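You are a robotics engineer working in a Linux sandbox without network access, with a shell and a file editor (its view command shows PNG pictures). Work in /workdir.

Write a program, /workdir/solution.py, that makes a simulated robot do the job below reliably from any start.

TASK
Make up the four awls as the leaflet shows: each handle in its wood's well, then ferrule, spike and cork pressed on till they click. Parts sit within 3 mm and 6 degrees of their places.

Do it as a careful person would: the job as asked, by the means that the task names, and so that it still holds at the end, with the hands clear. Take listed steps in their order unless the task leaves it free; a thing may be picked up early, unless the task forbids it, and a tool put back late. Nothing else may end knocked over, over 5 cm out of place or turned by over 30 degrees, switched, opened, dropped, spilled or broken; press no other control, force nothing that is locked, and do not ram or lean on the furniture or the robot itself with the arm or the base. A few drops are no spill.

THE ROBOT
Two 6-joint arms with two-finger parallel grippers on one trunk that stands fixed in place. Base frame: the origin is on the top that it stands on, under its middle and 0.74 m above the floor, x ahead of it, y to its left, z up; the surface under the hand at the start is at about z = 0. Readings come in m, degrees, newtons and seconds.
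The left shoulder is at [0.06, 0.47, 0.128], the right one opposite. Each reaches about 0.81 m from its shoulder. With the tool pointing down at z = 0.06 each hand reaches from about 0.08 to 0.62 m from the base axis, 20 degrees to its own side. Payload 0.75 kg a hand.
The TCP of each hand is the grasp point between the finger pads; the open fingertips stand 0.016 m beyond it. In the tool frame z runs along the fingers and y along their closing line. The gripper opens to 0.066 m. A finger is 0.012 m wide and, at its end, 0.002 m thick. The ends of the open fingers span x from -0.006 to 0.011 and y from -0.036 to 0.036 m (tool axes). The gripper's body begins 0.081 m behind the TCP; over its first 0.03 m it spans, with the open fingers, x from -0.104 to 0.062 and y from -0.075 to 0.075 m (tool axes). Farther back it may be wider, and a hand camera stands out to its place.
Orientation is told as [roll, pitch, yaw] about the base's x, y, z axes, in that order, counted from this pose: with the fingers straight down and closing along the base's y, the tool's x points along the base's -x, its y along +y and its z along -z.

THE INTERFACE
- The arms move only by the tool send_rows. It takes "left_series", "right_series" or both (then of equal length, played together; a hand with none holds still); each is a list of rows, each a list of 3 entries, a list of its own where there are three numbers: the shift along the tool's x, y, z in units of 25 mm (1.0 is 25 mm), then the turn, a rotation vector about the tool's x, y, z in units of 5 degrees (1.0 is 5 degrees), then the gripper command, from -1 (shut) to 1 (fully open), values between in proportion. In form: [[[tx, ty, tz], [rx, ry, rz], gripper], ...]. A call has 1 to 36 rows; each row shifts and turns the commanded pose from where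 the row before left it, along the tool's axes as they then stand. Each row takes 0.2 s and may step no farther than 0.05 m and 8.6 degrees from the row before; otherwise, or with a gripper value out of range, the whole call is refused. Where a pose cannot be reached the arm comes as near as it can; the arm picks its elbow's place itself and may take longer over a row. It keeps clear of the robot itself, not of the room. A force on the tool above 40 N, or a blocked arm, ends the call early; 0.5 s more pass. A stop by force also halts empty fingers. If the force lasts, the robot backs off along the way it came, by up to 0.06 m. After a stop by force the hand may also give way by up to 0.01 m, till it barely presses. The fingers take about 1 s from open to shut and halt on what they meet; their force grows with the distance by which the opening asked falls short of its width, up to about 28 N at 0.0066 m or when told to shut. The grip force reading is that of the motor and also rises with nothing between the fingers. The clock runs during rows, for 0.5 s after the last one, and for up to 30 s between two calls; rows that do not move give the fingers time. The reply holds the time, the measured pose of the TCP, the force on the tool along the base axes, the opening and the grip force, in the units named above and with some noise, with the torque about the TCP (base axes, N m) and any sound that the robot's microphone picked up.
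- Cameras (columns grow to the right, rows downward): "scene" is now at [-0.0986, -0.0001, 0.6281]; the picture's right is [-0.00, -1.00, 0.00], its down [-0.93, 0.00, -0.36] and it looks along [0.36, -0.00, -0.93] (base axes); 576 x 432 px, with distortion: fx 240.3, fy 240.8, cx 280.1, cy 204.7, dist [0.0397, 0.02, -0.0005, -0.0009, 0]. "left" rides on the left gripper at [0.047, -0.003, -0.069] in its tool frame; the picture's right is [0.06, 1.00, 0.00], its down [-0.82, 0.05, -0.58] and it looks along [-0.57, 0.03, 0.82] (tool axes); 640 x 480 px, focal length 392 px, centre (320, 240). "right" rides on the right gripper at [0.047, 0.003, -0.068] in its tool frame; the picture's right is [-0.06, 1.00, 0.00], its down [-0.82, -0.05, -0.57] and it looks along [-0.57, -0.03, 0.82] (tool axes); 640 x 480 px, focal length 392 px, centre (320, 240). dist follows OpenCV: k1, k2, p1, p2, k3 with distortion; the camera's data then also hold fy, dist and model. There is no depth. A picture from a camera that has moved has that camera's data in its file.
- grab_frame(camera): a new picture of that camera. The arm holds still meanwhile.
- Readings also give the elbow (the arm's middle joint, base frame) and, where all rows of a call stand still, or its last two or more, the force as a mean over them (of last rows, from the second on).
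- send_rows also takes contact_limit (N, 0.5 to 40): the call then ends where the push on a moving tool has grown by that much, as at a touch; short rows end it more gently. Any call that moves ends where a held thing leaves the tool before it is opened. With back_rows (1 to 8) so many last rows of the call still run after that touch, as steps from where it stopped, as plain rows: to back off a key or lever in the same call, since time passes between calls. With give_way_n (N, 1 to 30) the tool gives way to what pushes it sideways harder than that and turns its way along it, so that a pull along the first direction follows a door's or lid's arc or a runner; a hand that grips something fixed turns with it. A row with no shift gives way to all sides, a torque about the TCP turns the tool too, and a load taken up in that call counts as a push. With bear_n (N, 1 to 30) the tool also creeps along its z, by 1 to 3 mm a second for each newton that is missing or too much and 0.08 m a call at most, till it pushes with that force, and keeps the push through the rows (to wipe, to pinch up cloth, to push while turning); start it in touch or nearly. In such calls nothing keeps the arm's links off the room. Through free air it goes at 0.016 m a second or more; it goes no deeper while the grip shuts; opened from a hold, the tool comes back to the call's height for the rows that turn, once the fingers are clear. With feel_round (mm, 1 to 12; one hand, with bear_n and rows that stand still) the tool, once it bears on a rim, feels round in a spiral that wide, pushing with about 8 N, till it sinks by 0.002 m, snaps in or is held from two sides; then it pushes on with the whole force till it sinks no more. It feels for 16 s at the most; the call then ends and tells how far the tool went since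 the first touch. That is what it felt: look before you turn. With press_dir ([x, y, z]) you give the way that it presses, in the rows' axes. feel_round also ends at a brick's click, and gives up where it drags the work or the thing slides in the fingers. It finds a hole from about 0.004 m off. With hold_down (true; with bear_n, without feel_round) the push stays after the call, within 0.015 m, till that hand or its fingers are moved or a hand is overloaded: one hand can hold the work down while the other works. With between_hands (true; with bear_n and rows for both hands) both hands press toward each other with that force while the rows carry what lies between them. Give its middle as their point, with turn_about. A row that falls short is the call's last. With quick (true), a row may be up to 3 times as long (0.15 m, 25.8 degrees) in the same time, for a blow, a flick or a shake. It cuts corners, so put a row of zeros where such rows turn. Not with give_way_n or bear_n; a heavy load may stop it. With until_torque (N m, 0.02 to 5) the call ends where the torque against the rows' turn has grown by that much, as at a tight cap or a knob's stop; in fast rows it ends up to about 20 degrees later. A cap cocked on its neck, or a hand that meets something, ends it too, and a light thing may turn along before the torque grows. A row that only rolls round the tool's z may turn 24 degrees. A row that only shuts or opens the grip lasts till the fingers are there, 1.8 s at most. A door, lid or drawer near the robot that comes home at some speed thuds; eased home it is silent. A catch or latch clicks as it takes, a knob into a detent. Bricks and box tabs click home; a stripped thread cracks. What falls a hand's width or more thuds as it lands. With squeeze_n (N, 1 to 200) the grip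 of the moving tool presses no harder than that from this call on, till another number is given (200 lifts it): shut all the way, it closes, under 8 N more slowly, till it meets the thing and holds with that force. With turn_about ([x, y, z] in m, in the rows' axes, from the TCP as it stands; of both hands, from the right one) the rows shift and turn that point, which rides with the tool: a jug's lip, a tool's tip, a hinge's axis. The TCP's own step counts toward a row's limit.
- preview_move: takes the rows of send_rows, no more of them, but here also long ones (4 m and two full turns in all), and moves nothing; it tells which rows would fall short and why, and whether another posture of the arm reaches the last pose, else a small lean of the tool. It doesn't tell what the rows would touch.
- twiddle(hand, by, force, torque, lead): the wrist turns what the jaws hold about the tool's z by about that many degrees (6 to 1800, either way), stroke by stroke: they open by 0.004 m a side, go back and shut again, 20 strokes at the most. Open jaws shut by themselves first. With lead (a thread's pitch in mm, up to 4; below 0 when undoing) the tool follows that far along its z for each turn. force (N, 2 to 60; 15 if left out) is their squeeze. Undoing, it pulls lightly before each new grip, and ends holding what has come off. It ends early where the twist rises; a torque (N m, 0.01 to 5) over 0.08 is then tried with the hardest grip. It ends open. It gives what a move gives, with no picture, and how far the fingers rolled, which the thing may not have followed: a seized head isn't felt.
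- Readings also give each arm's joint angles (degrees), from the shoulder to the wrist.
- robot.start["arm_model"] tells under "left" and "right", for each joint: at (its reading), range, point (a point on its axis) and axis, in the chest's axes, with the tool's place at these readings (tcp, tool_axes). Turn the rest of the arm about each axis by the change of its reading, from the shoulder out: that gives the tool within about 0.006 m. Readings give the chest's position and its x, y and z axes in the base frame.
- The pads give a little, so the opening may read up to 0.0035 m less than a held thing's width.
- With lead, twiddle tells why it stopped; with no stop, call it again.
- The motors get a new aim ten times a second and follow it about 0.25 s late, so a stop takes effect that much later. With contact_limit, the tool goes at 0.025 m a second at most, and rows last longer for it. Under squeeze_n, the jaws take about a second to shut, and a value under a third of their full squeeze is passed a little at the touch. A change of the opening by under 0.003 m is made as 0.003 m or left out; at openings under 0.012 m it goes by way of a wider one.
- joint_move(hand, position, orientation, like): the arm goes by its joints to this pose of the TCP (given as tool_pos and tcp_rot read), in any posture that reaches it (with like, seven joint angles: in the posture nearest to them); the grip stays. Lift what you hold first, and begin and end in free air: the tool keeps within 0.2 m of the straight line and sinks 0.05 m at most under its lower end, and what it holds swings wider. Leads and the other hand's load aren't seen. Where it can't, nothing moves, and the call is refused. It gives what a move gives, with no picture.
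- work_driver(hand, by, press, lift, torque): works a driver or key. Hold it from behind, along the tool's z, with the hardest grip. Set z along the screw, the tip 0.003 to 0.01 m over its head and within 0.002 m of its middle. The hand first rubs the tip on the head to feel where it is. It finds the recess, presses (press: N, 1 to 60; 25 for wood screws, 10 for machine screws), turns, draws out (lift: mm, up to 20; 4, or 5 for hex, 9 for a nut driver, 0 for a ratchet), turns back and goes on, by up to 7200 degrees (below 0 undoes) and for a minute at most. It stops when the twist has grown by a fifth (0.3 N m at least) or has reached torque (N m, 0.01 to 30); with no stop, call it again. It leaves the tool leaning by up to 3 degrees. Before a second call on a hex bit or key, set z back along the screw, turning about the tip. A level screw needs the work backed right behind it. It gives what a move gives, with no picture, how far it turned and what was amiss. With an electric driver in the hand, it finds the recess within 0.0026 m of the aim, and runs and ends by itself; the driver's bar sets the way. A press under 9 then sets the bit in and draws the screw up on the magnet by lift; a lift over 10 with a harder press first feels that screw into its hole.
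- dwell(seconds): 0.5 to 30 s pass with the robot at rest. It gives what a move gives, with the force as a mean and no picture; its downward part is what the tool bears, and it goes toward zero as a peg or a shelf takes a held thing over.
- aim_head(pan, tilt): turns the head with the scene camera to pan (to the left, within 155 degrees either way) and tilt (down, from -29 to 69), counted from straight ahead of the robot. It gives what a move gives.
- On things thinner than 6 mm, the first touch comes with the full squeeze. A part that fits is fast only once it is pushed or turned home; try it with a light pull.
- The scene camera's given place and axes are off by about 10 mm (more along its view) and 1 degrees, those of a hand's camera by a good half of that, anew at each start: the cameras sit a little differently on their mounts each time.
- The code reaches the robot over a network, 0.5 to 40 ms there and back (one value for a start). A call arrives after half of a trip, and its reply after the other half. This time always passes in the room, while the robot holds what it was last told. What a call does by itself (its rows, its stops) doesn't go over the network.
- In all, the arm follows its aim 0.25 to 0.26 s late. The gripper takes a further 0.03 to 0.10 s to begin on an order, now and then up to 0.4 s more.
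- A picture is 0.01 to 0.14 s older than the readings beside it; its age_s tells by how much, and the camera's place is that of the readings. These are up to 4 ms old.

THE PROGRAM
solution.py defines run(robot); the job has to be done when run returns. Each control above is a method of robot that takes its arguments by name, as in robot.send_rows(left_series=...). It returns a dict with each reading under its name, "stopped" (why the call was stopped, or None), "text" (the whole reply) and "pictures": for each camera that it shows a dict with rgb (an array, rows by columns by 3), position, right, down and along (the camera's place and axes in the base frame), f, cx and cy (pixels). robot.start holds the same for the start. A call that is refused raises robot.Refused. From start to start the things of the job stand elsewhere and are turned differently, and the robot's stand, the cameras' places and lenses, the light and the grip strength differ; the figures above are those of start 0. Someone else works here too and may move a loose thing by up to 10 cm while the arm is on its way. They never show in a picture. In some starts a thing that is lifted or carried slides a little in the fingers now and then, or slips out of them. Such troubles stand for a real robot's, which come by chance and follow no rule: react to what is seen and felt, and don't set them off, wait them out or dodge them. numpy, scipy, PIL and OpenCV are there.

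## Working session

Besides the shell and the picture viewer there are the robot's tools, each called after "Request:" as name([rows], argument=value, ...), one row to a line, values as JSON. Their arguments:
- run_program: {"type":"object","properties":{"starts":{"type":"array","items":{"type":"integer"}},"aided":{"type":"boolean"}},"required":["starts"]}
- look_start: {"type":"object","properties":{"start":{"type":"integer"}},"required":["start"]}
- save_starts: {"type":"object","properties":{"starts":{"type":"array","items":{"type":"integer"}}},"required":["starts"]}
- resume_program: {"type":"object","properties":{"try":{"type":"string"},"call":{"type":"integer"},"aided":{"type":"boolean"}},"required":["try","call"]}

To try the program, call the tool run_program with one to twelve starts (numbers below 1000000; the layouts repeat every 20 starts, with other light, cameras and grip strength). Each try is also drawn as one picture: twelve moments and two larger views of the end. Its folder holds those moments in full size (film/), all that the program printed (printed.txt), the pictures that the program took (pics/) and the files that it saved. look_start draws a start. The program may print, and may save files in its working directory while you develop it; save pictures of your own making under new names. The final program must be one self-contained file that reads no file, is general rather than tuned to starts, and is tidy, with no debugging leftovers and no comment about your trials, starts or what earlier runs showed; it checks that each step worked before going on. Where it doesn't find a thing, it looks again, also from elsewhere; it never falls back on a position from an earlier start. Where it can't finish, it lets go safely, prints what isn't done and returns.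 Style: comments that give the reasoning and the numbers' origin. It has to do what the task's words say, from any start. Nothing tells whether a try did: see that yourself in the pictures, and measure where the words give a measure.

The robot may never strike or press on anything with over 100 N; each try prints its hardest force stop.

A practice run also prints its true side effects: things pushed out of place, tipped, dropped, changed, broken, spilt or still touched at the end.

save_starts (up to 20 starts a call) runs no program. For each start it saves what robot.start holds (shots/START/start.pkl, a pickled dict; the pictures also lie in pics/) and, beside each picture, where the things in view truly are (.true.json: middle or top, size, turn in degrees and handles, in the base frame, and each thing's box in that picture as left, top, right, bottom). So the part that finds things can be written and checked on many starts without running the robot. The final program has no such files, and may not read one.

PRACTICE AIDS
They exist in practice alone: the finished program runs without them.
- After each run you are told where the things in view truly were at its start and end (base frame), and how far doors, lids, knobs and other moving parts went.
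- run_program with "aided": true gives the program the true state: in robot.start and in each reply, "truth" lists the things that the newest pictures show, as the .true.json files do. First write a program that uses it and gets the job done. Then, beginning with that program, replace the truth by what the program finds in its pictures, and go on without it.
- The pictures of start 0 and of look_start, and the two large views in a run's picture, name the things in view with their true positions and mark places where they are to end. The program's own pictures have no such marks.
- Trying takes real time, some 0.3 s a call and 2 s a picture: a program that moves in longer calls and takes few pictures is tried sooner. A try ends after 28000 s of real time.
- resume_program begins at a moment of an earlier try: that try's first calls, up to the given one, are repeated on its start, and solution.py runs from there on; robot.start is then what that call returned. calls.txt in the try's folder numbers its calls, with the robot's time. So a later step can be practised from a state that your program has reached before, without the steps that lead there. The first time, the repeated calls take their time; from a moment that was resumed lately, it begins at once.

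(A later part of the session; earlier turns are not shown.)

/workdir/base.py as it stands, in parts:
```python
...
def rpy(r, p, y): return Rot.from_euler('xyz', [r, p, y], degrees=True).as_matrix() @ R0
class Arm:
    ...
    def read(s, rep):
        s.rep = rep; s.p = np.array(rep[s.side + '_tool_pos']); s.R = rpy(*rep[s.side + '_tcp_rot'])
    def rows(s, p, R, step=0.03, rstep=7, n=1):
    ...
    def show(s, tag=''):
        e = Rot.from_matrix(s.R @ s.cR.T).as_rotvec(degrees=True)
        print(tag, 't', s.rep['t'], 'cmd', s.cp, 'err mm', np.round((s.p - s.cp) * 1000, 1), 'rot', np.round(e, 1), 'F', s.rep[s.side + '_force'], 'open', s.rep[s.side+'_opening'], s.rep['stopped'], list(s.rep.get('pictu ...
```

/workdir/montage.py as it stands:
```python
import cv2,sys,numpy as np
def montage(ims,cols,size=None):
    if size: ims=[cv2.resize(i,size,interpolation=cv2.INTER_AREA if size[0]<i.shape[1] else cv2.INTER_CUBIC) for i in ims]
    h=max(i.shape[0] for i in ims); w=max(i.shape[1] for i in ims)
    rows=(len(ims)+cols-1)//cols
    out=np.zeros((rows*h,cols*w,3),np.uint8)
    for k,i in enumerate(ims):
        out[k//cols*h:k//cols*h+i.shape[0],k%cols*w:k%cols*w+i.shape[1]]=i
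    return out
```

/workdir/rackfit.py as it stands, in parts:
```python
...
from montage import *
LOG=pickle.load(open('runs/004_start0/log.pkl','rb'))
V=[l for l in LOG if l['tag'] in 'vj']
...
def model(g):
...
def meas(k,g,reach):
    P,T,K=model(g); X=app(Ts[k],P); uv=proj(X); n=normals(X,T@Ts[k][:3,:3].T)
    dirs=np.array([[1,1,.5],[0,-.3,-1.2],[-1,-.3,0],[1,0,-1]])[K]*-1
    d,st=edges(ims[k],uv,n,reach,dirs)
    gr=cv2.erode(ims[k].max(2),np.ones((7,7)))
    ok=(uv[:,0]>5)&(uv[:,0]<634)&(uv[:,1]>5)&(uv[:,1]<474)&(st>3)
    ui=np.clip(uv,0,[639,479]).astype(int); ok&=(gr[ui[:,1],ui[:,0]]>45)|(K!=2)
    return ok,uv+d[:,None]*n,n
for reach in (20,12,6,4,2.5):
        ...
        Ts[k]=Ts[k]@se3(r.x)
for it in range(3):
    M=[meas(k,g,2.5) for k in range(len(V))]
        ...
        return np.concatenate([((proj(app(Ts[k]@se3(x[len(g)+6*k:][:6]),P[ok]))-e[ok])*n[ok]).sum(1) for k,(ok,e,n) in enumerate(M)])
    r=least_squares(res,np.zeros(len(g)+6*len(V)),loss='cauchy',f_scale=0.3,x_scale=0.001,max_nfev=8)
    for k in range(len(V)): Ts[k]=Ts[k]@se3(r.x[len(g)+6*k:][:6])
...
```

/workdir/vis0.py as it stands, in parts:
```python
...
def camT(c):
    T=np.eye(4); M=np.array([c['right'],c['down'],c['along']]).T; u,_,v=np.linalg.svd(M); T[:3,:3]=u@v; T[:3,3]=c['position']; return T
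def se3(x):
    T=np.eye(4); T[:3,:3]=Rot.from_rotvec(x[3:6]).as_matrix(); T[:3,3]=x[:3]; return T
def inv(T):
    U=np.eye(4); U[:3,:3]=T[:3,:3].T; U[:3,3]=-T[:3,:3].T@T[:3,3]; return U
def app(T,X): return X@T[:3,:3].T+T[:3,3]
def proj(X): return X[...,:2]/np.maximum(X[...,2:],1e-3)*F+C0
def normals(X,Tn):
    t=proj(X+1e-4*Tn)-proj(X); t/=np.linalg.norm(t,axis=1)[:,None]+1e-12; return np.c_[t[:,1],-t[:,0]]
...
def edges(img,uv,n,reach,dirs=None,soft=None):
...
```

View /workdir/v/a.png

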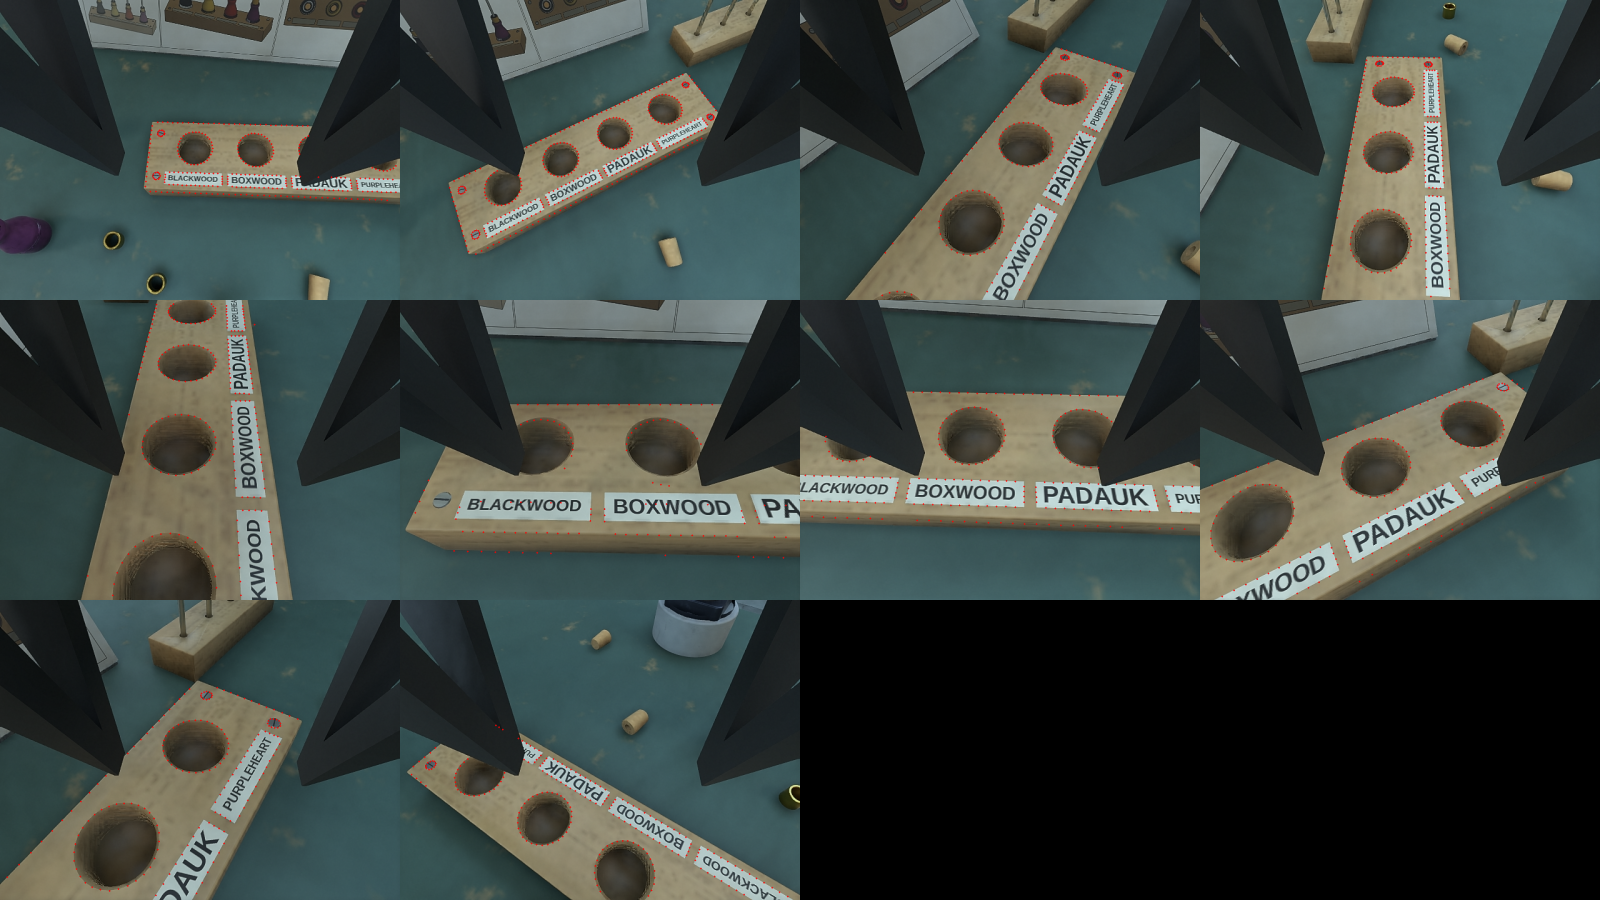

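```bash
cd /workdir; sed -i 's/g=np.array(\[18.8.*/g=np.array([19,-34.6,6.6,29.5,-9.5,39.5,147,0.5,17,-32,136.5,3.9,0.3])\/1000/; s/    return ok,uv+d\[:,None\]\*n,n/    if reach>3: ok\&=P[:,0]>-0.045\n    return ok,uv+d[:,None]*n,n/; s/for it in range(3)/for it in range(6)/; s/max_nfev=8/max_nfev=25/' rackfit.py; python rackfit.py | sed -n '1,7p;20,30p'; python -c "
from vis0 import *
import pickle
exec(open('rackfit.py').read().split('for reach in')[0])
g,Ts=pickle.load(open('rackfit.pkl','rb'))
from montage import *
k=19
X,Y=np.meshgrid(np.arange(0.04,-0.06,-0.0002),np.arange(0.16,-0.16,-0.0002),indexing='ij')
acc=[]
for k in (14,16,18):
    uv=proj(app(Ts[k],np.stack([X,Y,X*0],-1))).astype('f4')
    o=cv2.remap(V[k]['pic']['rgb'][:,:,::-1].copy(),uv[...,0],uv[...,1],cv2.INTER_CUBIC)
    for p in model(g)[0]: cv2.circle(o,(int(round((0.16-p[1])/0.0002)),int(round((0.04-p[0])/0.0002))),1,(0,0,255),-1)
    acc.append(o)
cv2.imwrite('v/a.png',montage(acc[:2],1))
"
```

```text
[ 19.0441 -34.5333   6.6324  29.48    -9.5364  39.5092 146.8126   0.2323  16.2307 -32.5672 135.9968   3.8056   0.244 ] 0.10535092349916325
[ 19.0455 -34.5346   6.6335  29.4796  -9.5364  39.5104 146.8153   0.2348  16.237  -32.5605 136.0008   3.834    0.2183] 0.0984768920481012
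[ 19.0457 -34.5343   6.6335  29.4794  -9.5366  39.5112 146.8142   0.2334  16.2367 -32.5607 136.0002   3.8347   0.2179] 0.09837440847953305
[ 19.0456 -34.5344   6.6335  29.4793  -9.5366  39.5106 146.8142   0.2342  16.2362 -32.5601 136.0003   3.8347   0.2175] 0.09813342127900149
[ 19.0458 -34.5343   6.6335  29.4794  -9.5366  39.5111 146.8141   0.2334  16.2363 -32.5605 136.0002   3.8348   0.2175] 0.0984567249587558
[ 19.0456 -34.5344   6.6335  29.4794  -9.5366  39.5106 146.8145   0.2342  16.2364 -32.5598 136.0005   3.8347   0.2172] 0.09857408684436361
j [0.2718 0.1208 0.1352] [-8.36 -2.02 -2.64] [ 0.63 -1.35 -0.54] 259 0.1
v [0.2513 0.1226 0.2025] [-10.14  -2.32  -2.13] [ 0.5  -1.36 -0.15] 301 0.12
v [0.2491 0.0526 0.2023] [-6.76 -2.1  -0.83] [ 0.43 -1.19  0.16] 408 0.1
v [0.2998 0.0591 0.1089] [-2.38 -1.53 -2.18] [ 0.67 -1.36 -0.37] 256 0.09
v [0.3003 0.0614 0.1248] [ 0.36 -2.73 -1.8 ] [ 0.6  -1.4  -0.43] 262 0.12
v [0.301  0.0965 0.0711] [-0.17 -2.36 -1.89] [ 0.77 -1.35 -0.73] 227 0.09
v [0.2911 0.0999 0.0722] [ 5.32 -1.49 -0.97] [ 0.47  3.25 -0.84] 121 0.38
v [0.2876 0.0521 0.0834] [-8.74 -2.47 -3.72] [ 0.55 -1.44 -0.5 ] 214 0.11
v [0.2906 0.0035 0.0835] [-4.3  -2.64 -3.41] [ 0.59 -1.49 -0.42] 210 0.11
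v [ 0.2923 -0.0296  0.0829] [-1.17 -3.25 -2.7 ] [ 0.52 -1.5  -0.3 ] 173 0.14
v [0.3007 0.0477 0.1388] [ 1.35 -7.91 -0.57] [ 0.6  -1.66 -0.29] 200 0.06
```

View /workdir/v/a.png

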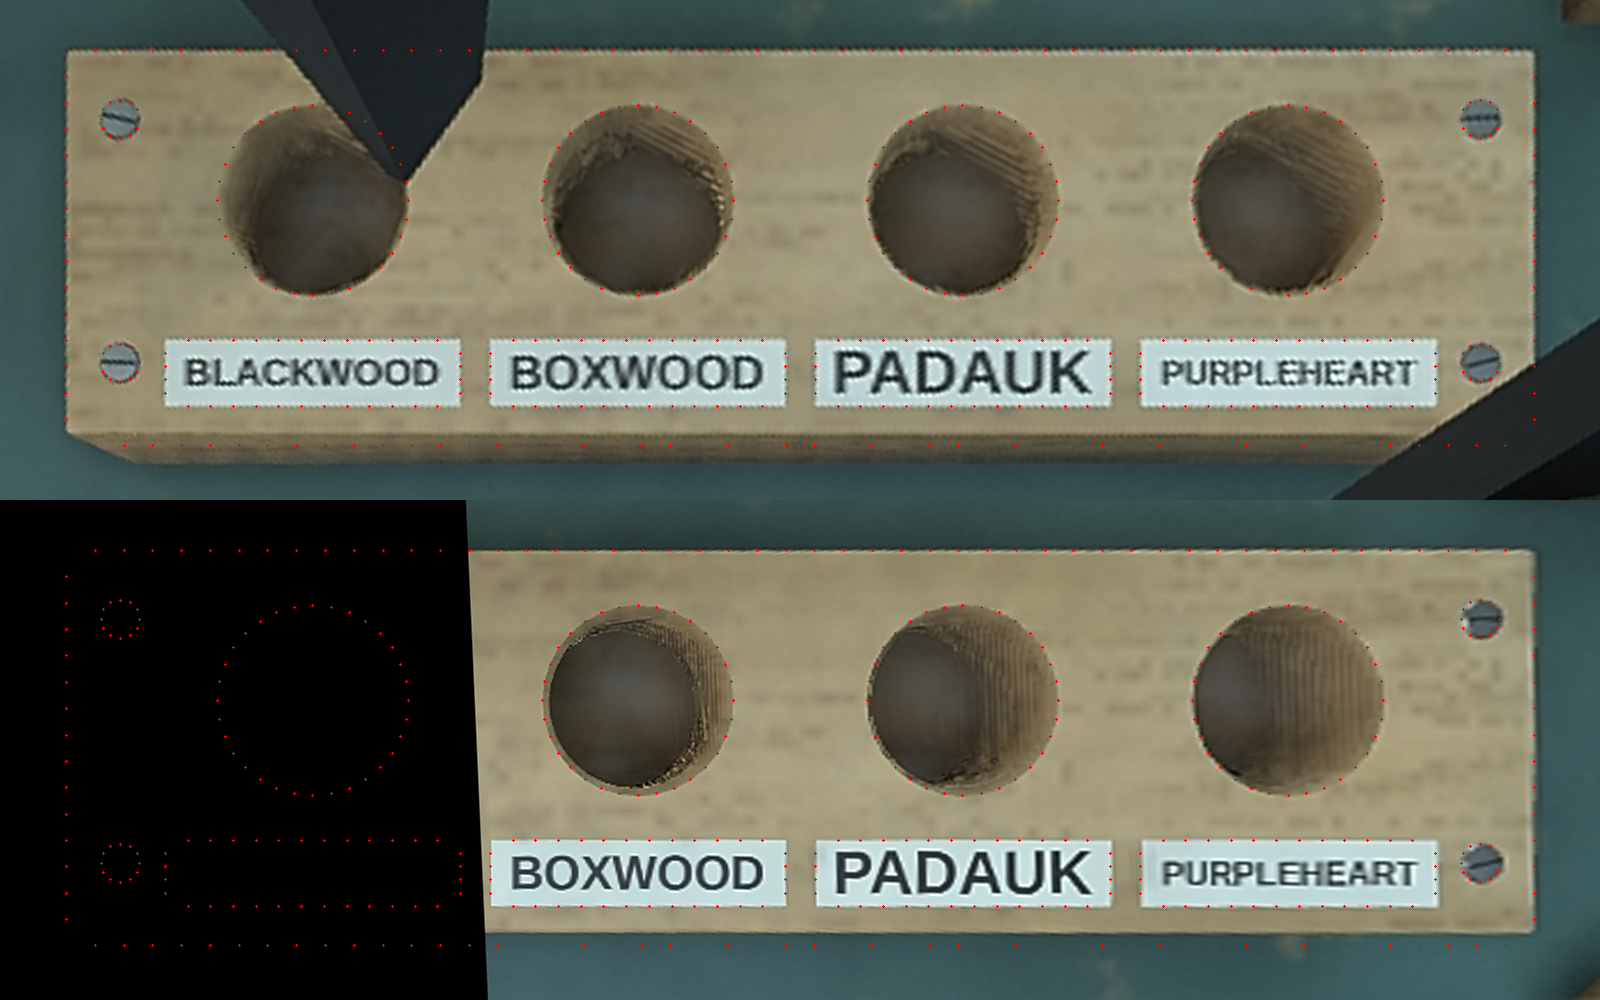

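```bash
cd /workdir; cat > fingfit.py <<'E'
from vis0 import *
import pickle
from montage import *
from scipy.sparse import lil_matrix
def toolT(p,R):
    T=np.eye(4);T[:3,:3]=R;T[:3,3]=p;return T
D=[]  # image, cam-from-tool nominal, opening, camera id
for s in range(20):
    d=pickle.load(open(f'shots/{s}/start.pkl','rb'))
    for side in ['left','right']:
        c=d['pictures'][side]
        D.append([c['rgb'].astype('f4'),inv(camT(c))@toolT(d[side+'_tool_pos'],rpy(*d[side+'_tcp_rot'])),d[side+'_opening'],len(D)])
LOG=pickle.load(open('runs/004_start0/log.pkl','rb'))
for l in LOG:
    if l['tag']=='g' and l['rep']['left_opening']>0.003: D.append([l['pic']['rgb'].astype('f4'),D[0][1],l['rep']['left_opening'],0])
# first guess by mirror stereo in start 0
def tri(a,b):
    T=inv(D[0][1]); o=T[:3,3]; r=[T[:3,:3]@np.r_[(np.array([639,479])-u-C0)/F,1] for u in (a,b)]
    m=np.array([1,-1,1]); A=np.c_[r[0],-r[1]*m]; t=np.linalg.lstsq(A,o*m-o,rcond=None)[0]; return o+t[0]*r[0]
print(tri([190,280],[485,297]),tri([198,244],[477,258]),tri([124,11],[586,10]),tri([0,193],[650,244]))
g=np.array([6,0,16, -6,0,16, 6,2,16, -14,3,-40, 18,22,-20.])/1000
def model(g,op):
    A,B,A2,C,Dd=g.reshape(5,3); P=[];T=[]
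    for a,b,n,lo,hi in ((A,B,10,.1,.9),(B,C,30,.03,1),(Dd,A2,30,0,.97)):
        t=np.linspace(lo,hi,n)[:,None]; P.append(a+t*(b-a)); T.append(np.tile((b-a)/np.linalg.norm(b-a),(n,1)))
    P=np.vstack(P)+[0,op/2,0];T=np.vstack(T); m=np.array([1,-1,1])
    return np.vstack([P,P*m]),np.vstack([T,-T*m])
def meas(k,x,reach):
    im,T0,op,_=D[k]; T=T0@se3(x); P,Tn=model(g,op); X=app(T,P); uv=proj(X); n=normals(X,Tn@T[:3,:3].T)
    d,st=edges(np.log(im+8)*50,uv,n,reach,np.tile([0.33,0.33,0.33],(len(n),1))*SG)
    ok=(uv[:,0]>5)&(uv[:,0]<634)&(uv[:,1]>5)&(uv[:,1]<474)&(st>1.5)
    return ok,uv+d[:,None]*n,n
import sys
SG=float(sys.argv[1])
A,B,C,Dd=tri([190,280],[485,297]),tri([198,244],[477,258]),tri([124,11],[586,10]),tri([0,193],[650,244])
off=(A+B)/2-[0,0,0.016]; off[1]=0
g=(np.array([A,B,A+[0,0.0015,0],C,Dd])-[0,0.033,0]-off).ravel(); print(g)
X=np.zeros((40,6)); X[:,:3]=0
for k in range(40):
    im,T0,op,_=D[k]; L=cv2.GaussianBlur(np.log(im.mean(2)+8),(0,0),2.0); gx=cv2.Sobel(L,5,1,0);gy=cv2.Sobel(L,5,0,1)
    P,Tn=model(g,op); n=normals(app(T0,P),Tn@T0[:3,:3].T)*SG
    a=np.arange(-0.018,0.0181,0.001); O=np.stack(np.meshgrid(a,a,a),-1).reshape(-1,3)
    uv=proj((app(T0,P[::2])[None]+(O@T0[:3,:3].T)[:,None])).round().astype(int); ins=(uv[...,0]>=0)&(uv[...,0]<640)&(uv[...,1]>=0)&(uv[...,1]<480); uv=np.clip(uv,0,[639,479])
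    sc=(np.clip(gx[uv[...,1],uv[...,0]]*n[::2,0]+gy[uv[...,1],uv[...,0]]*n[::2,1],-.4,.4)*ins).sum(1)
    X[k,:3]=O[sc.argmax()]
free=[1,2,3,4,5,7,9,10,12,13,0,6,8]
for reach in (10,6,4,2.5,2.5):
    M=[meas(k,X[D[k][3]],reach) for k in range(len(D))]
    def res(x):
        gg=g.copy(); gg[free]+=x[:len(free)]; XX=X+x[len(free):].reshape(40,6)
        r=[((proj(app(D[k][1]@se3(XX[D[k][3]]),model(gg,D[k][2])[0][ok]))-e[ok])*n[ok]).sum(1) for k,(ok,e,n) in enumerate(M)]
        pri=np.concatenate([(XX[:,:3]/0.006).ravel()*.1,(XX[:,3:]/0.012).ravel()*.1,(gg[6:9]-gg[:3]-[0,gg[7]-gg[1],0])*1000])
        return np.concatenate(r+[pri])
    ns=[ok.sum() for ok,_,_ in M]; S=lil_matrix((sum(ns)+243,len(free)+240)); S[:,:len(free)]=1; o=0
    for k,nn in enumerate(ns): S[o:o+nn,len(free)+6*D[k][3]:len(free)+6*D[k][3]+6]=1; o+=nn
    for k in range(40):
        for j in range(3): S[o+3*k+j,len(free)+6*k+j]=1; S[o+120+3*k+j,len(free)+6*k+3+j]=1
    from scipy.optimize._numdiff import approx_derivative
    x=np.zeros(len(free)+240)
    for it in range(6):
        r=res(x); J=approx_derivative(res,x,'2-point',abs_step=1e-6,sparsity=S).toarray(); w=1/(1+(r/(reach/8))**2); w[-243:]=1
        x-=np.linalg.solve(J.T@(J*w[:,None])+1e2*np.eye(len(x)),J.T@(w*r))
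    g[free]+=x[:len(free)]; X+=x[len(free):].reshape(40,6); print(np.round(g*1000,2),np.median(abs(res(x*0))))
# camera offsets expressed at the camera
dd=[]
for k in range(40):
    T=inv(D[k][1]@se3(X[k])); T0=inv(D[k][1]); dd.append(np.r_[(T[:3,3]-T0[:3,3])*1000,Rot.from_matrix(T[:3,:3]@T0[:3,:3].T).as_rotvec(degrees=True)])
dd=np.array(dd); print(dd[:6].round(2)); print(dd.mean(0),dd.std(0),abs(dd).max(0))
out=[]
for k in [0,1,5,12,13,40,41,42,43]:
    im=D[k][0][:,:,::-1].astype('u1').copy()
    for u in proj(app(D[k][1]@se3(X[D[k][3]]),model(g,D[k][2])[0])): cv2.circle(im,tuple(int(round(a)) for a in u),1,(0,0,255),-1)
    out.append(im[::-1,::-1][:330])
cv2.imwrite('v/a.png',montage(out,3)); pickle.dump((g,X),open('fing.pkl','wb'))
E
time python fingfit.py 1
```

```text
[ 0.1481 -0.0808 -0.2593] [ 0.2195 -0.1118 -0.3307] [ 0.1182 -0.0426 -0.1027] [ 0.0182  0.0353 -0.0349]
[-0.0357 -0.1138  0.0517  0.0357 -0.1448 -0.0197 -0.0357 -0.1123  0.0517 -0.0656 -0.0756  0.2083 -0.1656  0.0023  0.2762]
[ -45.2  -117.22   59.26   27.18 -151.5   -14.73  -45.07 -109.89   59.32  -72.49  -65.26  208.31 -170.2     7.25  276.18] 1.1773830763523747
[ -31.81 -104.69   40.38   31.54 -128.02  -27.34  -31.8   -97.44   40.36  -74.24  -41.34  208.31 -169.86   21.82  276.18] 0.545238098490278
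[ -20.45  -90.03   23.97   32.68 -121.43  -30.51  -20.43  -94.56   24.    -74.14  -38.55  208.31 -169.89   22.36  276.18] 0.2665877716565256
[  -9.99  -77.03    8.54   32.08 -118.03  -30.56   -9.99  -88.96    8.54  -74.85  -24.66  208.31 -168.52   40.37  276.18] 0.16058318599760035
[  -8.85  -76.87    7.77   31.24 -117.93  -28.41   -8.85  -86.22    7.77  -74.6   -12.3   208.31 -166.75   51.95  276.18] 0.1383118249595219
[[ -6.32   4.54   2.36  -2.89   0.23  -0.9 ]
 [-11.81 -28.7   10.69   1.97  -0.06   5.13]
 [ -2.75  31.04   3.62  -1.21   0.72  -0.64]
 [ 17.78 -10.05 -13.    -1.96  -1.36  -0.31]
 [-12.55  21.3  -14.92   2.87  -0.33   0.28]
 [  2.41   0.33   0.92  -0.13   1.11   0.3 ]]
[-0.0801  0.367   1.1127 -0.1866  0.0197  0.0961] [ 8.7553 13.1788 11.1601  1.9085  1.2521  1.548 ] [17.8259 31.0392 30.9553  6.2188  5.0566  5.1261]
real	0m11.487s
user	0m12.787s
sys	0m1.430s
```

View /workdir/v/a.png

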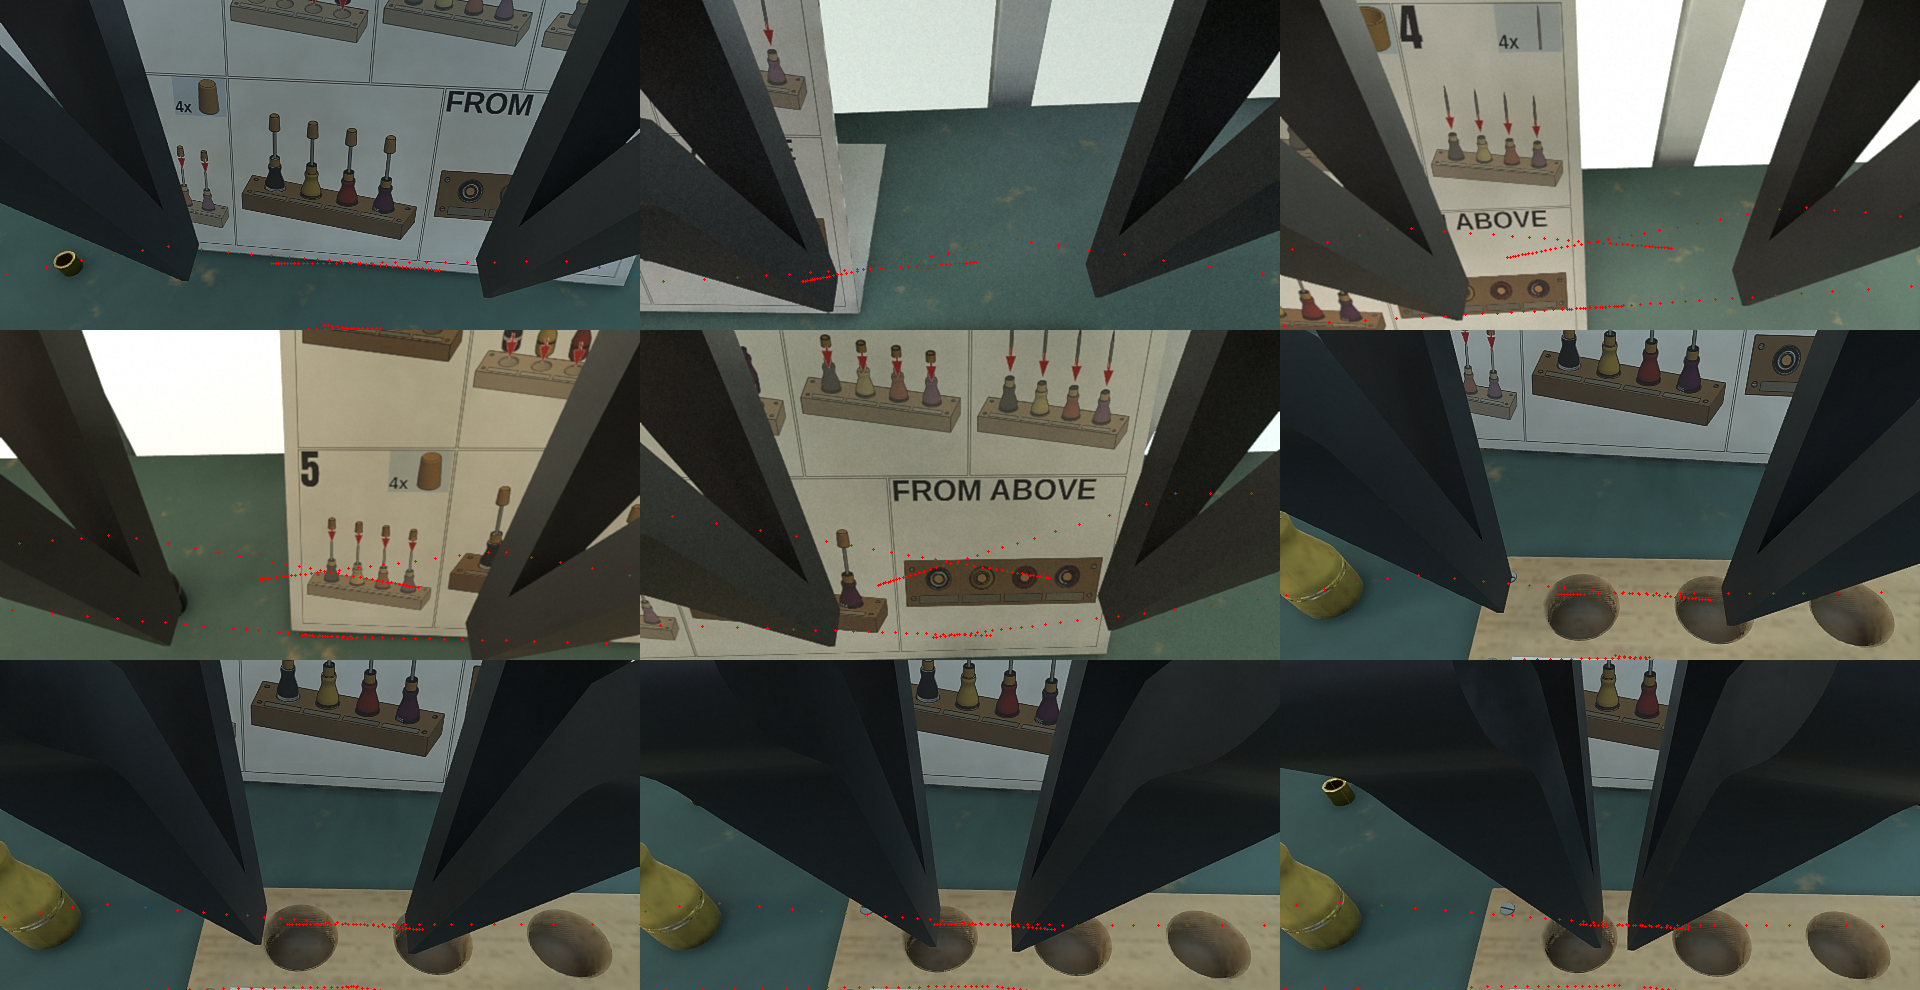

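```bash
cd /workdir; python - <<'E'
s=open('fingfit.py').read()
a=s.index("A,B,C,Dd=tri("); b=s.index("X=np.zeros((40,6))")
s=s[:a]+'''T=inv(D[0][1]); ray=lambda u: T[:3,:3]@np.r_[(np.array([639,479])-u-C0)/F,1]
from scipy.optimize import least_squares
o=least_squares(lambda o:np.concatenate([proj((np.array(p)-o)@T[:3,:3])-(np.array([639,479])-u) for p,u in (([.006,.033,.016],[190,280]),([.006,-.033,.016],[485,297]),([-.006,.033,.016],[198,244]),([-.006,-.033,.016],[477,258]))]),T[:3,3]); print(o.x,o.fun); o=o.x
def hit(u,ax,v): r=ray(u); return o+r*(v-o[ax])/r[ax]
g=(np.array([[.006,.033,.016],[-.006,.033,.016],[.006,.0345,.016],hit([124,11],1,0.036),hit([0,193],0,0.011)])-[0,0.033,0]).ravel(); print(g)
'''+s[b:]
open('fingfit.py','w').write(s)
E
python fingfit.py 1 | tail -14;
```

```text
[ 0.0467  0.0011 -0.062 ] [ 1.5356 -3.8589  0.0157 -3.0476 -2.9269  3.6939  1.2249  3.7466]
[ 0.006   0.      0.016  -0.006   0.      0.016   0.006   0.0015  0.016  -0.0168  0.003  -0.0319  0.011   0.0171 -0.0189]
[  0.97  -0.45  15.18 -10.79  -0.55  14.37   0.37   2.01  15.23 -22.45   3.32 -31.9    5.13  17.02 -18.86] 2.446122905827763
[  0.63  -0.5   24.05  -9.74  -0.8   22.71   0.4    2.48  24.17 -24.3    3.96 -31.9    6.71  20.53 -18.86] 1.503381729749806
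[  0.14  -0.74  20.56 -10.3   -0.57  20.12  -0.01   3.64  20.56 -21.45   2.72 -31.9    6.53  18.17 -18.86] 0.8377622297655218
[ -0.23  -0.9   17.87 -10.52  -0.33  18.49  -0.23   4.77  17.92 -19.58   1.87 -31.9    6.62  16.63 -18.86] 0.5191728048084623
[  0.09  -1.12  18.77 -10.58  -0.33  20.04   0.11   4.69  18.79 -18.71   1.37 -31.9    7.34  16.34 -18.86] 0.505962272186746
[[ 13.1   -7.96  24.55   3.73  -2.06   3.92]
 [  1.25  -0.03  16.25  -5.22   1.37  -6.12]
 [ 10.75  -1.54   5.67  -0.74   2.44  -2.62]
 [ 11.88  -9.4    1.18   1.1    2.05  -2.33]
 [ -6.74 -11.42  -5.42   1.22   0.07   1.57]
 [ -4.58  -5.71   3.23   4.46   0.39   3.28]]
[-0.128   0.6565  1.729   0.6779 -0.0089  0.5592] [12.121  10.9752 13.2578  2.5023  2.3464  2.4772] [25.4128 28.4732 27.5346  6.2192  5.196   6.1201]
```

View /workdir/v/a.png

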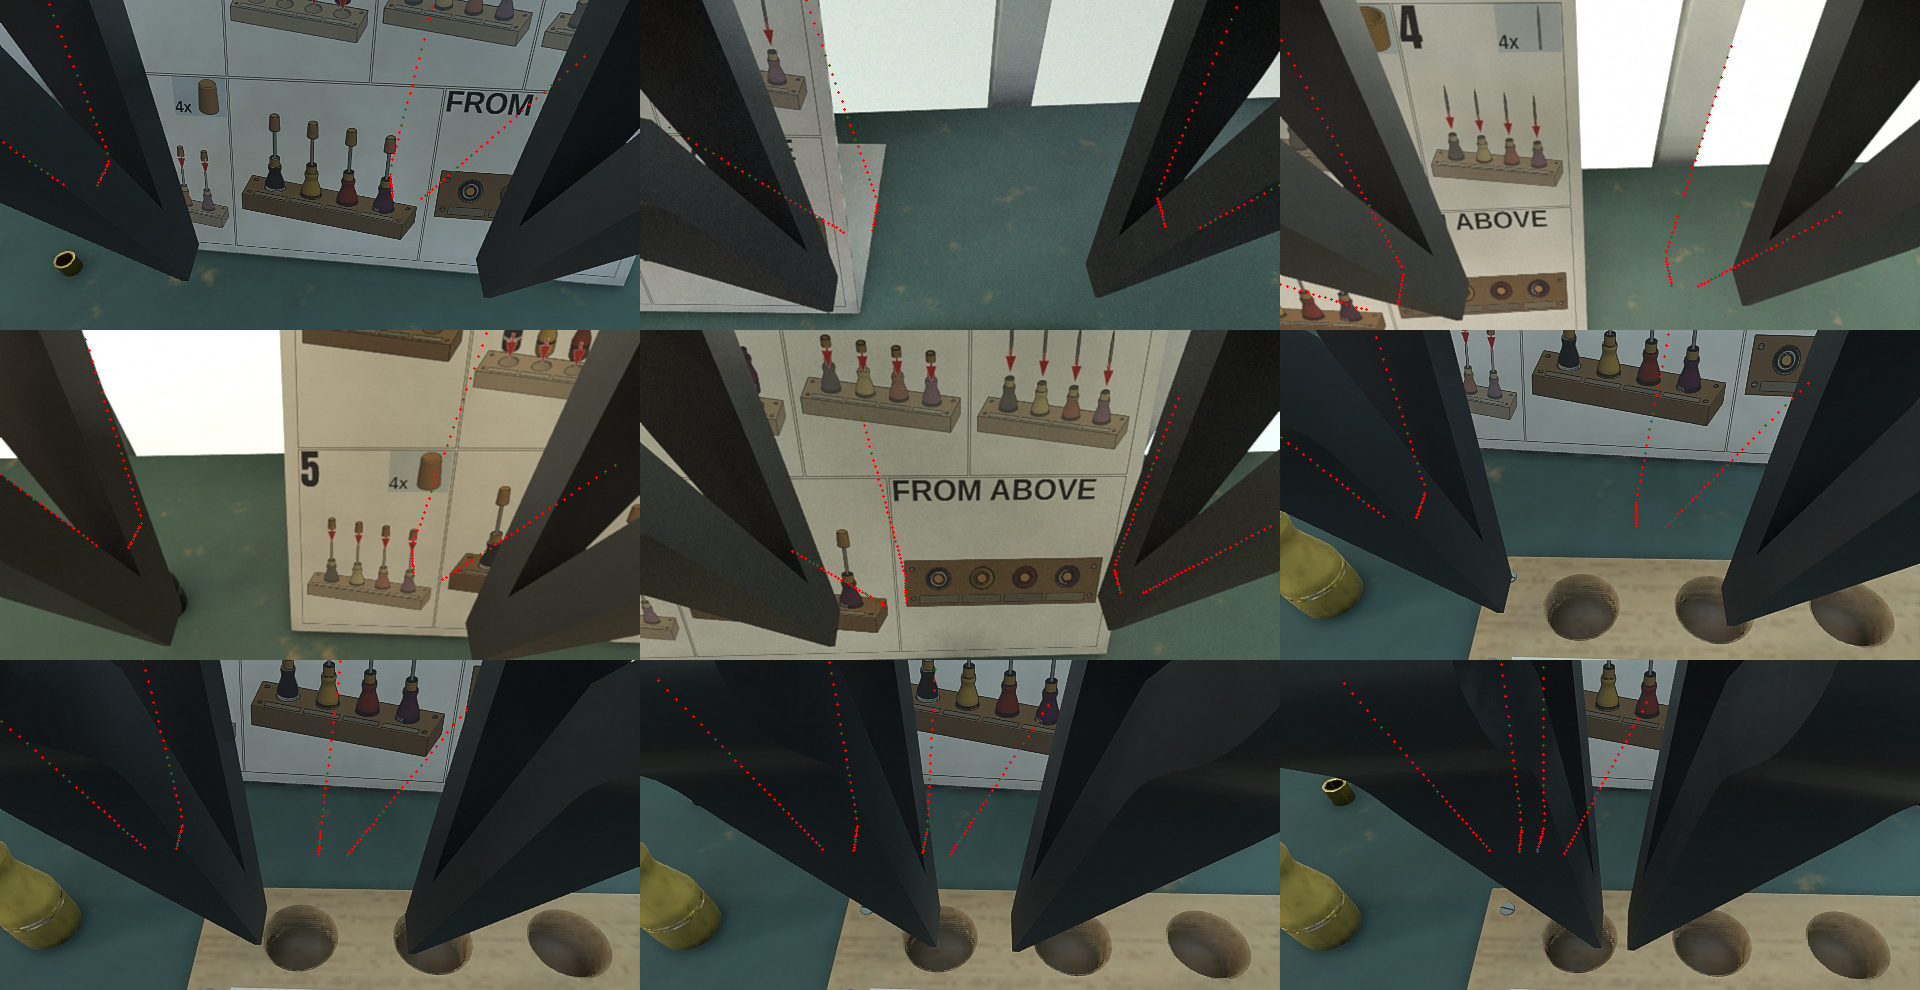

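```bash
cd /workdir; python fingfit.py -1 | tail -12;
```

```text
[  8.94   0.05  16.07  -0.18  -0.12  15.91   9.64   1.2   16.54 -17.85   4.63 -31.9   15.98  17.12 -18.86] 0.10780975598224873
[  9.49   0.04  16.96  -0.34  -0.11  16.72   9.52   1.42  17.04 -18.31   4.93 -31.9   16.56  17.36 -18.86] 0.09009805043747898
[  9.51   0.04  15.28  -0.37  -0.11  15.02   9.51   1.5   15.27 -17.61   4.74 -31.9   16.27  16.59 -18.86] 0.08231852363534076
[  9.47   0.04  15.03  -0.37  -0.11  14.75   9.48   1.57  15.03 -17.51   4.71 -31.9   16.23  16.44 -18.86] 0.07846756495169979
[  9.47   0.04  15.21  -0.37  -0.11  14.93   9.48   1.57  15.21 -17.59   4.74 -31.9   16.27  16.52 -18.86] 0.07856635758603225
[[ 4.53  3.26  5.48 -0.21  0.26 -0.14]
 [ 4.37  2.06 -6.21  0.52  0.2   0.27]
 [-9.79  8.61 13.84 -0.01  0.09 -0.04]
 [ 2.9  -2.94  0.17  0.76  0.12  0.48]
 [ 4.47  1.04  1.19 -0.53 -0.13 -0.42]
 [ 1.4   0.78 -1.71  0.56  0.09 -0.12]]
[-0.003  -0.8643  0.1387  0.0243 -0.0047 -0.0028] [5.2703 3.8775 5.1912 0.3389 0.3584 0.3641] [13.2725  9.9751 13.8352  0.7553  0.9543  0.8619]
```

View /workdir/v/a.png

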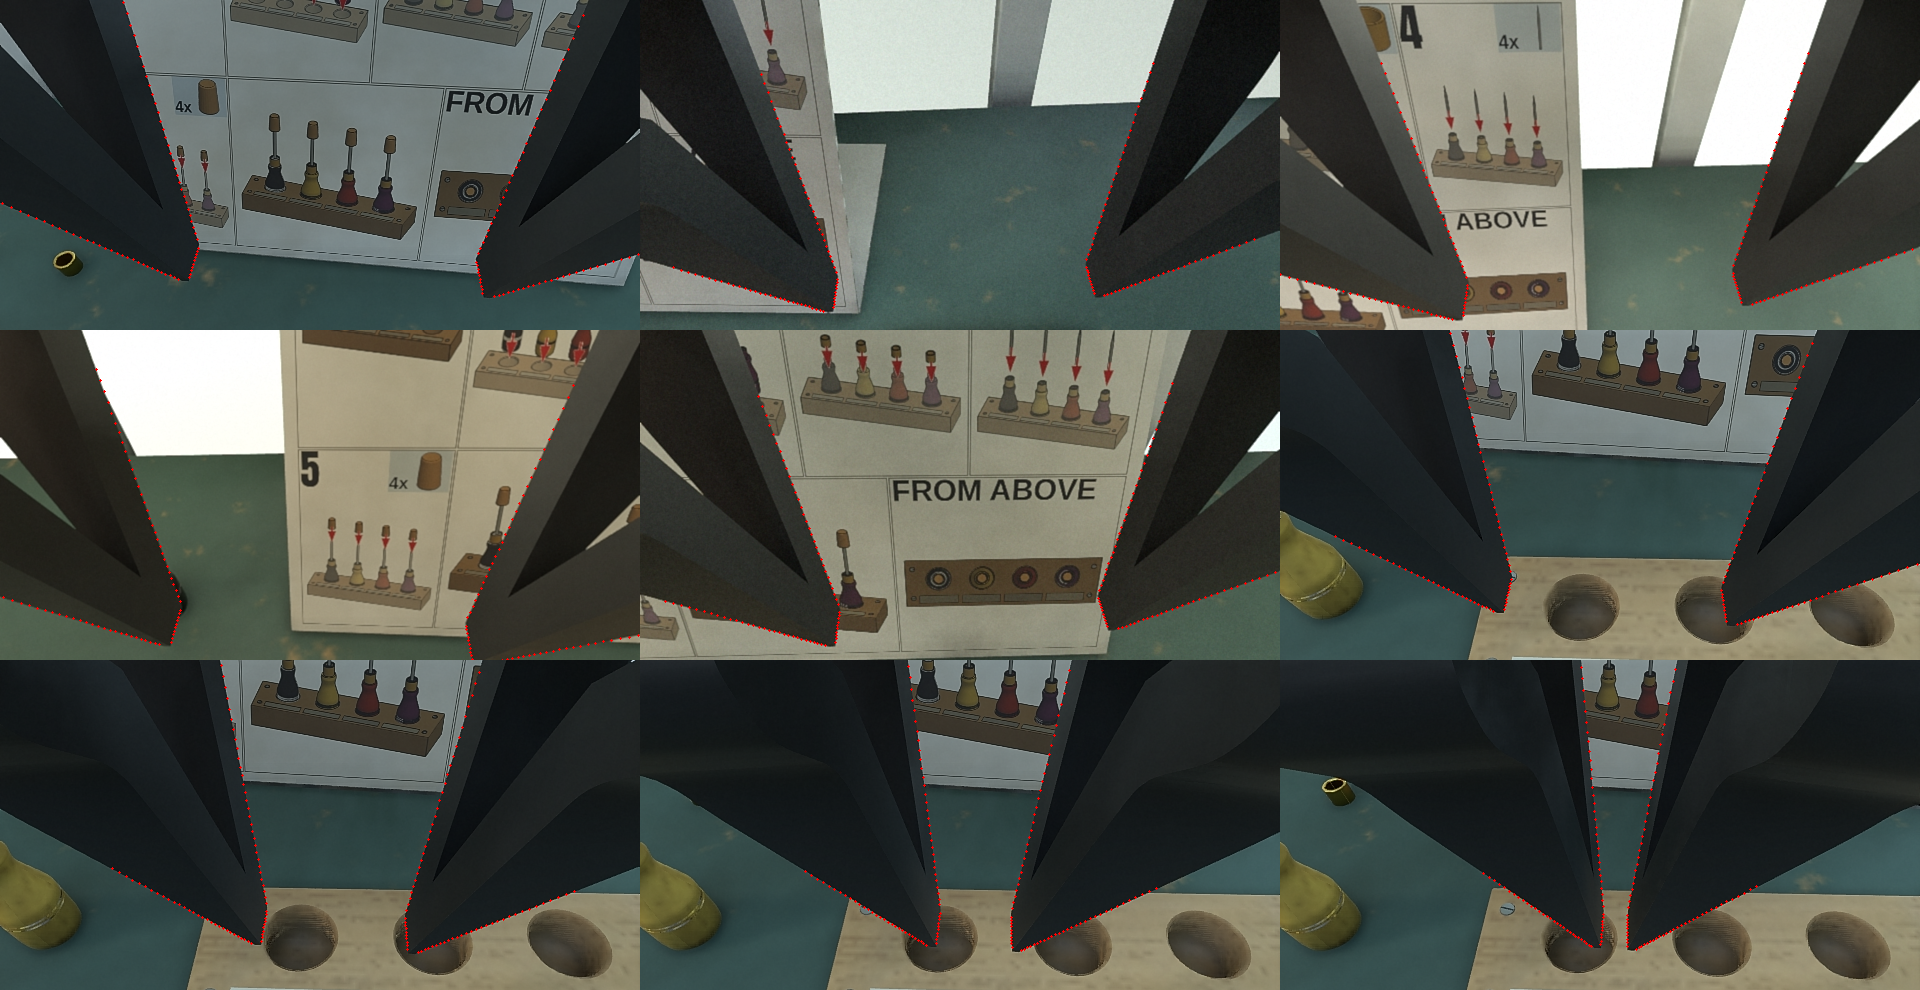

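```bash
cd /workdir; cat > top0.py <<'E'
from vis0 import *
import pickle,json
from montage import *
def sproj(c,P):
    X=(P-c['position'])@np.array([c['right'],c['down'],c['along']]).T
    x,y=X[...,0]/X[...,2],X[...,1]/X[...,2]; k1,k2,p1,p2,k3=c.get('dist',np.zeros(5)); r2=x*x+y*y; k=1+r2*(k1+r2*(k2+r2*k3))
    return np.stack([c['cx']+c['f']*(x*k+2*p1*x*y+p2*(r2+2*x*x)),c['cy']+c.get('fy',c['f'])*(y*k+p1*(r2+2*y*y)+2*p2*x*y)],-1)
S=0.002
def top(c,z):
    X,Y=np.meshgrid(np.arange(0.75,-0.1,-S),np.arange(0.6,-0.6,-S),indexing='ij')
    uv=sproj(c,np.stack([X,Y,X*0+z],-1)).astype('f4'); return cv2.remap(c['rgb'],uv[...,0],uv[...,1],cv2.INTER_CUBIC)
def box(L,W,a,ring):
    n=int(L/S)+40|1; y,x=np.mgrid[:n,:n]-n//2; u=(x*np.cos(a)-y*np.sin(a))*S; v=(x*np.sin(a)+y*np.cos(a))*S
    i=(abs(u)<L/2)&(abs(v)<W/2); o=(abs(u)<L/2+ring)&(abs(v)<W/2+ring)&~i
    return (i/i.sum()-o/o.sum()).astype('f4')
if __name__=='__main__':
  outs=[];res={}
  for s in range(20):
    c=pickle.load(open(f'shots/{s}/start.pkl','rb'))['pictures']['scene']
    im=top(c,0.032); l=np.log(im.astype('f4')+8); a=l[...,0]-l[...,1]; mat=np.median(l[150:350,150:450].reshape(-1,3),0); a-=mat[0]-mat[1]
    w=(np.clip(a/0.4,0,1)*np.clip((l[...,0]-mat[0])/0.6,0,1)).astype('f4')
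    best=max((cv2.minMaxLoc(cv2.filter2D(w,-1,box(0.29,0.08,np.radians(t),0.02))[:,130:450])[1::2]+(t,) for t in np.arange(-12,12.1,1)))
    x,y=0.75-best[1][1]*S+0.008,0.6-(best[1][0]+130)*S
    res[s]=(x,y,best[2])
    im0=top(c,0)[:,:,::-1].copy(); 
    print(s,'rack %.3f %.3f %.0f'%(x,y,best[2]),'score %.2f'%best[0],'L to wells',np.round([np.hypot(x-.06,y+d-.47) for d in (.096,.032,-.032,-.096)],2),'R',np.round([np.hypot(x-.06,y+d+.47) for d in (.096,.032,-.032,-.096)],2))
    u,v=int((0.6-y)/S),int((0.75-x)/S)
    for k in range(0,4): cv2.line(im0,(u-120,v-k*25),(u-110,v-k*25),(0,0,255))
    outs.append(cv2.getRectSubPix(im0,(380,220),(u+30,v-50)))
  cv2.imwrite('v/a.png',montage(outs,5)); pickle.dump(res,open('racks.pkl','wb'))
E
python top0.py; grep -h -o '{"name": "[a-z ]*leaflet[^}]*}' shots/*/pics/*.true.json | head -3
```

```text
0 rack 0.318 0.038 1 score 0.72 L to wells [0.42 0.48 0.53 0.59] R [0.66 0.6  0.54 0.49]
1 rack 0.358 0.098 0 score 0.64 L to wells [0.41 0.45 0.5  0.55] R [0.73 0.67 0.61 0.56]
2 rack 0.228 -0.018 1 score 0.60 L to wells [0.43 0.49 0.55 0.61] R [0.57 0.51 0.45 0.39]
3 rack 0.280 0.076 0 score 0.67 L to wells [0.37 0.42 0.48 0.54] R [0.68 0.62 0.56 0.5 ]
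4 rack 0.264 0.100 0 score 0.65 L to wells [0.34 0.39 0.45 0.51] R [0.7  0.64 0.58 0.52]
5 rack 0.352 -0.006 1 score 0.66 L to wells [0.48 0.53 0.59 0.64] R [0.63 0.58 0.52 0.47]
6 rack 0.250 -0.010 1 score 0.61 L to wells [0.43 0.49 0.55 0.61] R [0.59 0.53 0.47 0.41]
7 rack 0.242 0.146 0 score 0.65 L to wells [0.29 0.34 0.4  0.46] R [0.73 0.67 0.61 0.55]
8 rack 0.308 0.086 1 score 0.66 L to wells [0.38 0.43 0.48 0.54] R [0.7  0.64 0.58 0.52]
9 rack 0.348 0.112 0 score 0.60 L to wells [0.39 0.43 0.48 0.54] R [0.74 0.68 0.62 0.56]
10 rack 0.320 0.100 1 score 0.64 L to wells [0.38 0.43 0.48 0.53] R [0.71 0.66 0.6  0.54]
11 rack 0.358 0.078 0 score 0.66 L to wells [0.42 0.47 0.52 0.57] R [0.71 0.65 0.6  0.54]
12 rack 0.324 0.134 1 score 0.68 L to wells [0.36 0.4  0.45 0.51] R [0.75 0.69 0.63 0.57]
13 rack 0.256 -0.008 2 score 0.57 L to wells [0.43 0.49 0.55 0.61] R [0.59 0.53 0.47 0.42]
14 rack 0.390 0.008 1 score 0.58 L to wells [0.49 0.54 0.59 0.65] R [0.66 0.61 0.55 0.5 ]
15 rack 0.322 0.030 -1 score 0.62 L to wells [0.43 0.48 0.54 0.6 ] R [0.65 0.59 0.54 0.48]
16 rack 0.258 0.080 -1 score 0.59 L to wells [0.35 0.41 0.47 0.52] R [0.68 0.61 0.55 0.5 ]
17 rack 0.370 -0.028 -1 score 0.61 L to wells [0.51 0.56 0.61 0.67] R [0.62 0.57 0.51 0.46]
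18 rack 0.388 -0.012 1 score 0.62 L to wells [0.51 0.56 0.61 0.66] R [0.64 0.59 0.54 0.49]
19 rack 0.258 0.084 -1 score 0.62 L to wells [0.35 0.41 0.46 0.52] R [0.68 0.62 0.56 0.5 ]
{"name": "leaflet", "centre": [0.53, 0.081, 0.133], "size": [0.42, 0.193, 0.265], "yaw": -89.0, "tilt": 0, "foot_top_z": [0.0, 0.265], "box": [0, 145, 360, 480]}
{"name": "leaflet", "centre": [0.53, 0.081, 0.133], "size": [0.42, 0.193, 0.265], "yaw": -89.0, "tilt": 0, "foot_top_z": [0.0, 0.265], "box": [161, 149, 640, 480]}
{"name": "leaflet", "centre": [0.53, 0.081, 0.133], "size": [0.42, 0.193, 0.265], "yaw": -89.0, "tilt": 0, "foot_top_z": [0.0, 0.265], "box": [196, -19, 366, 130]}
```

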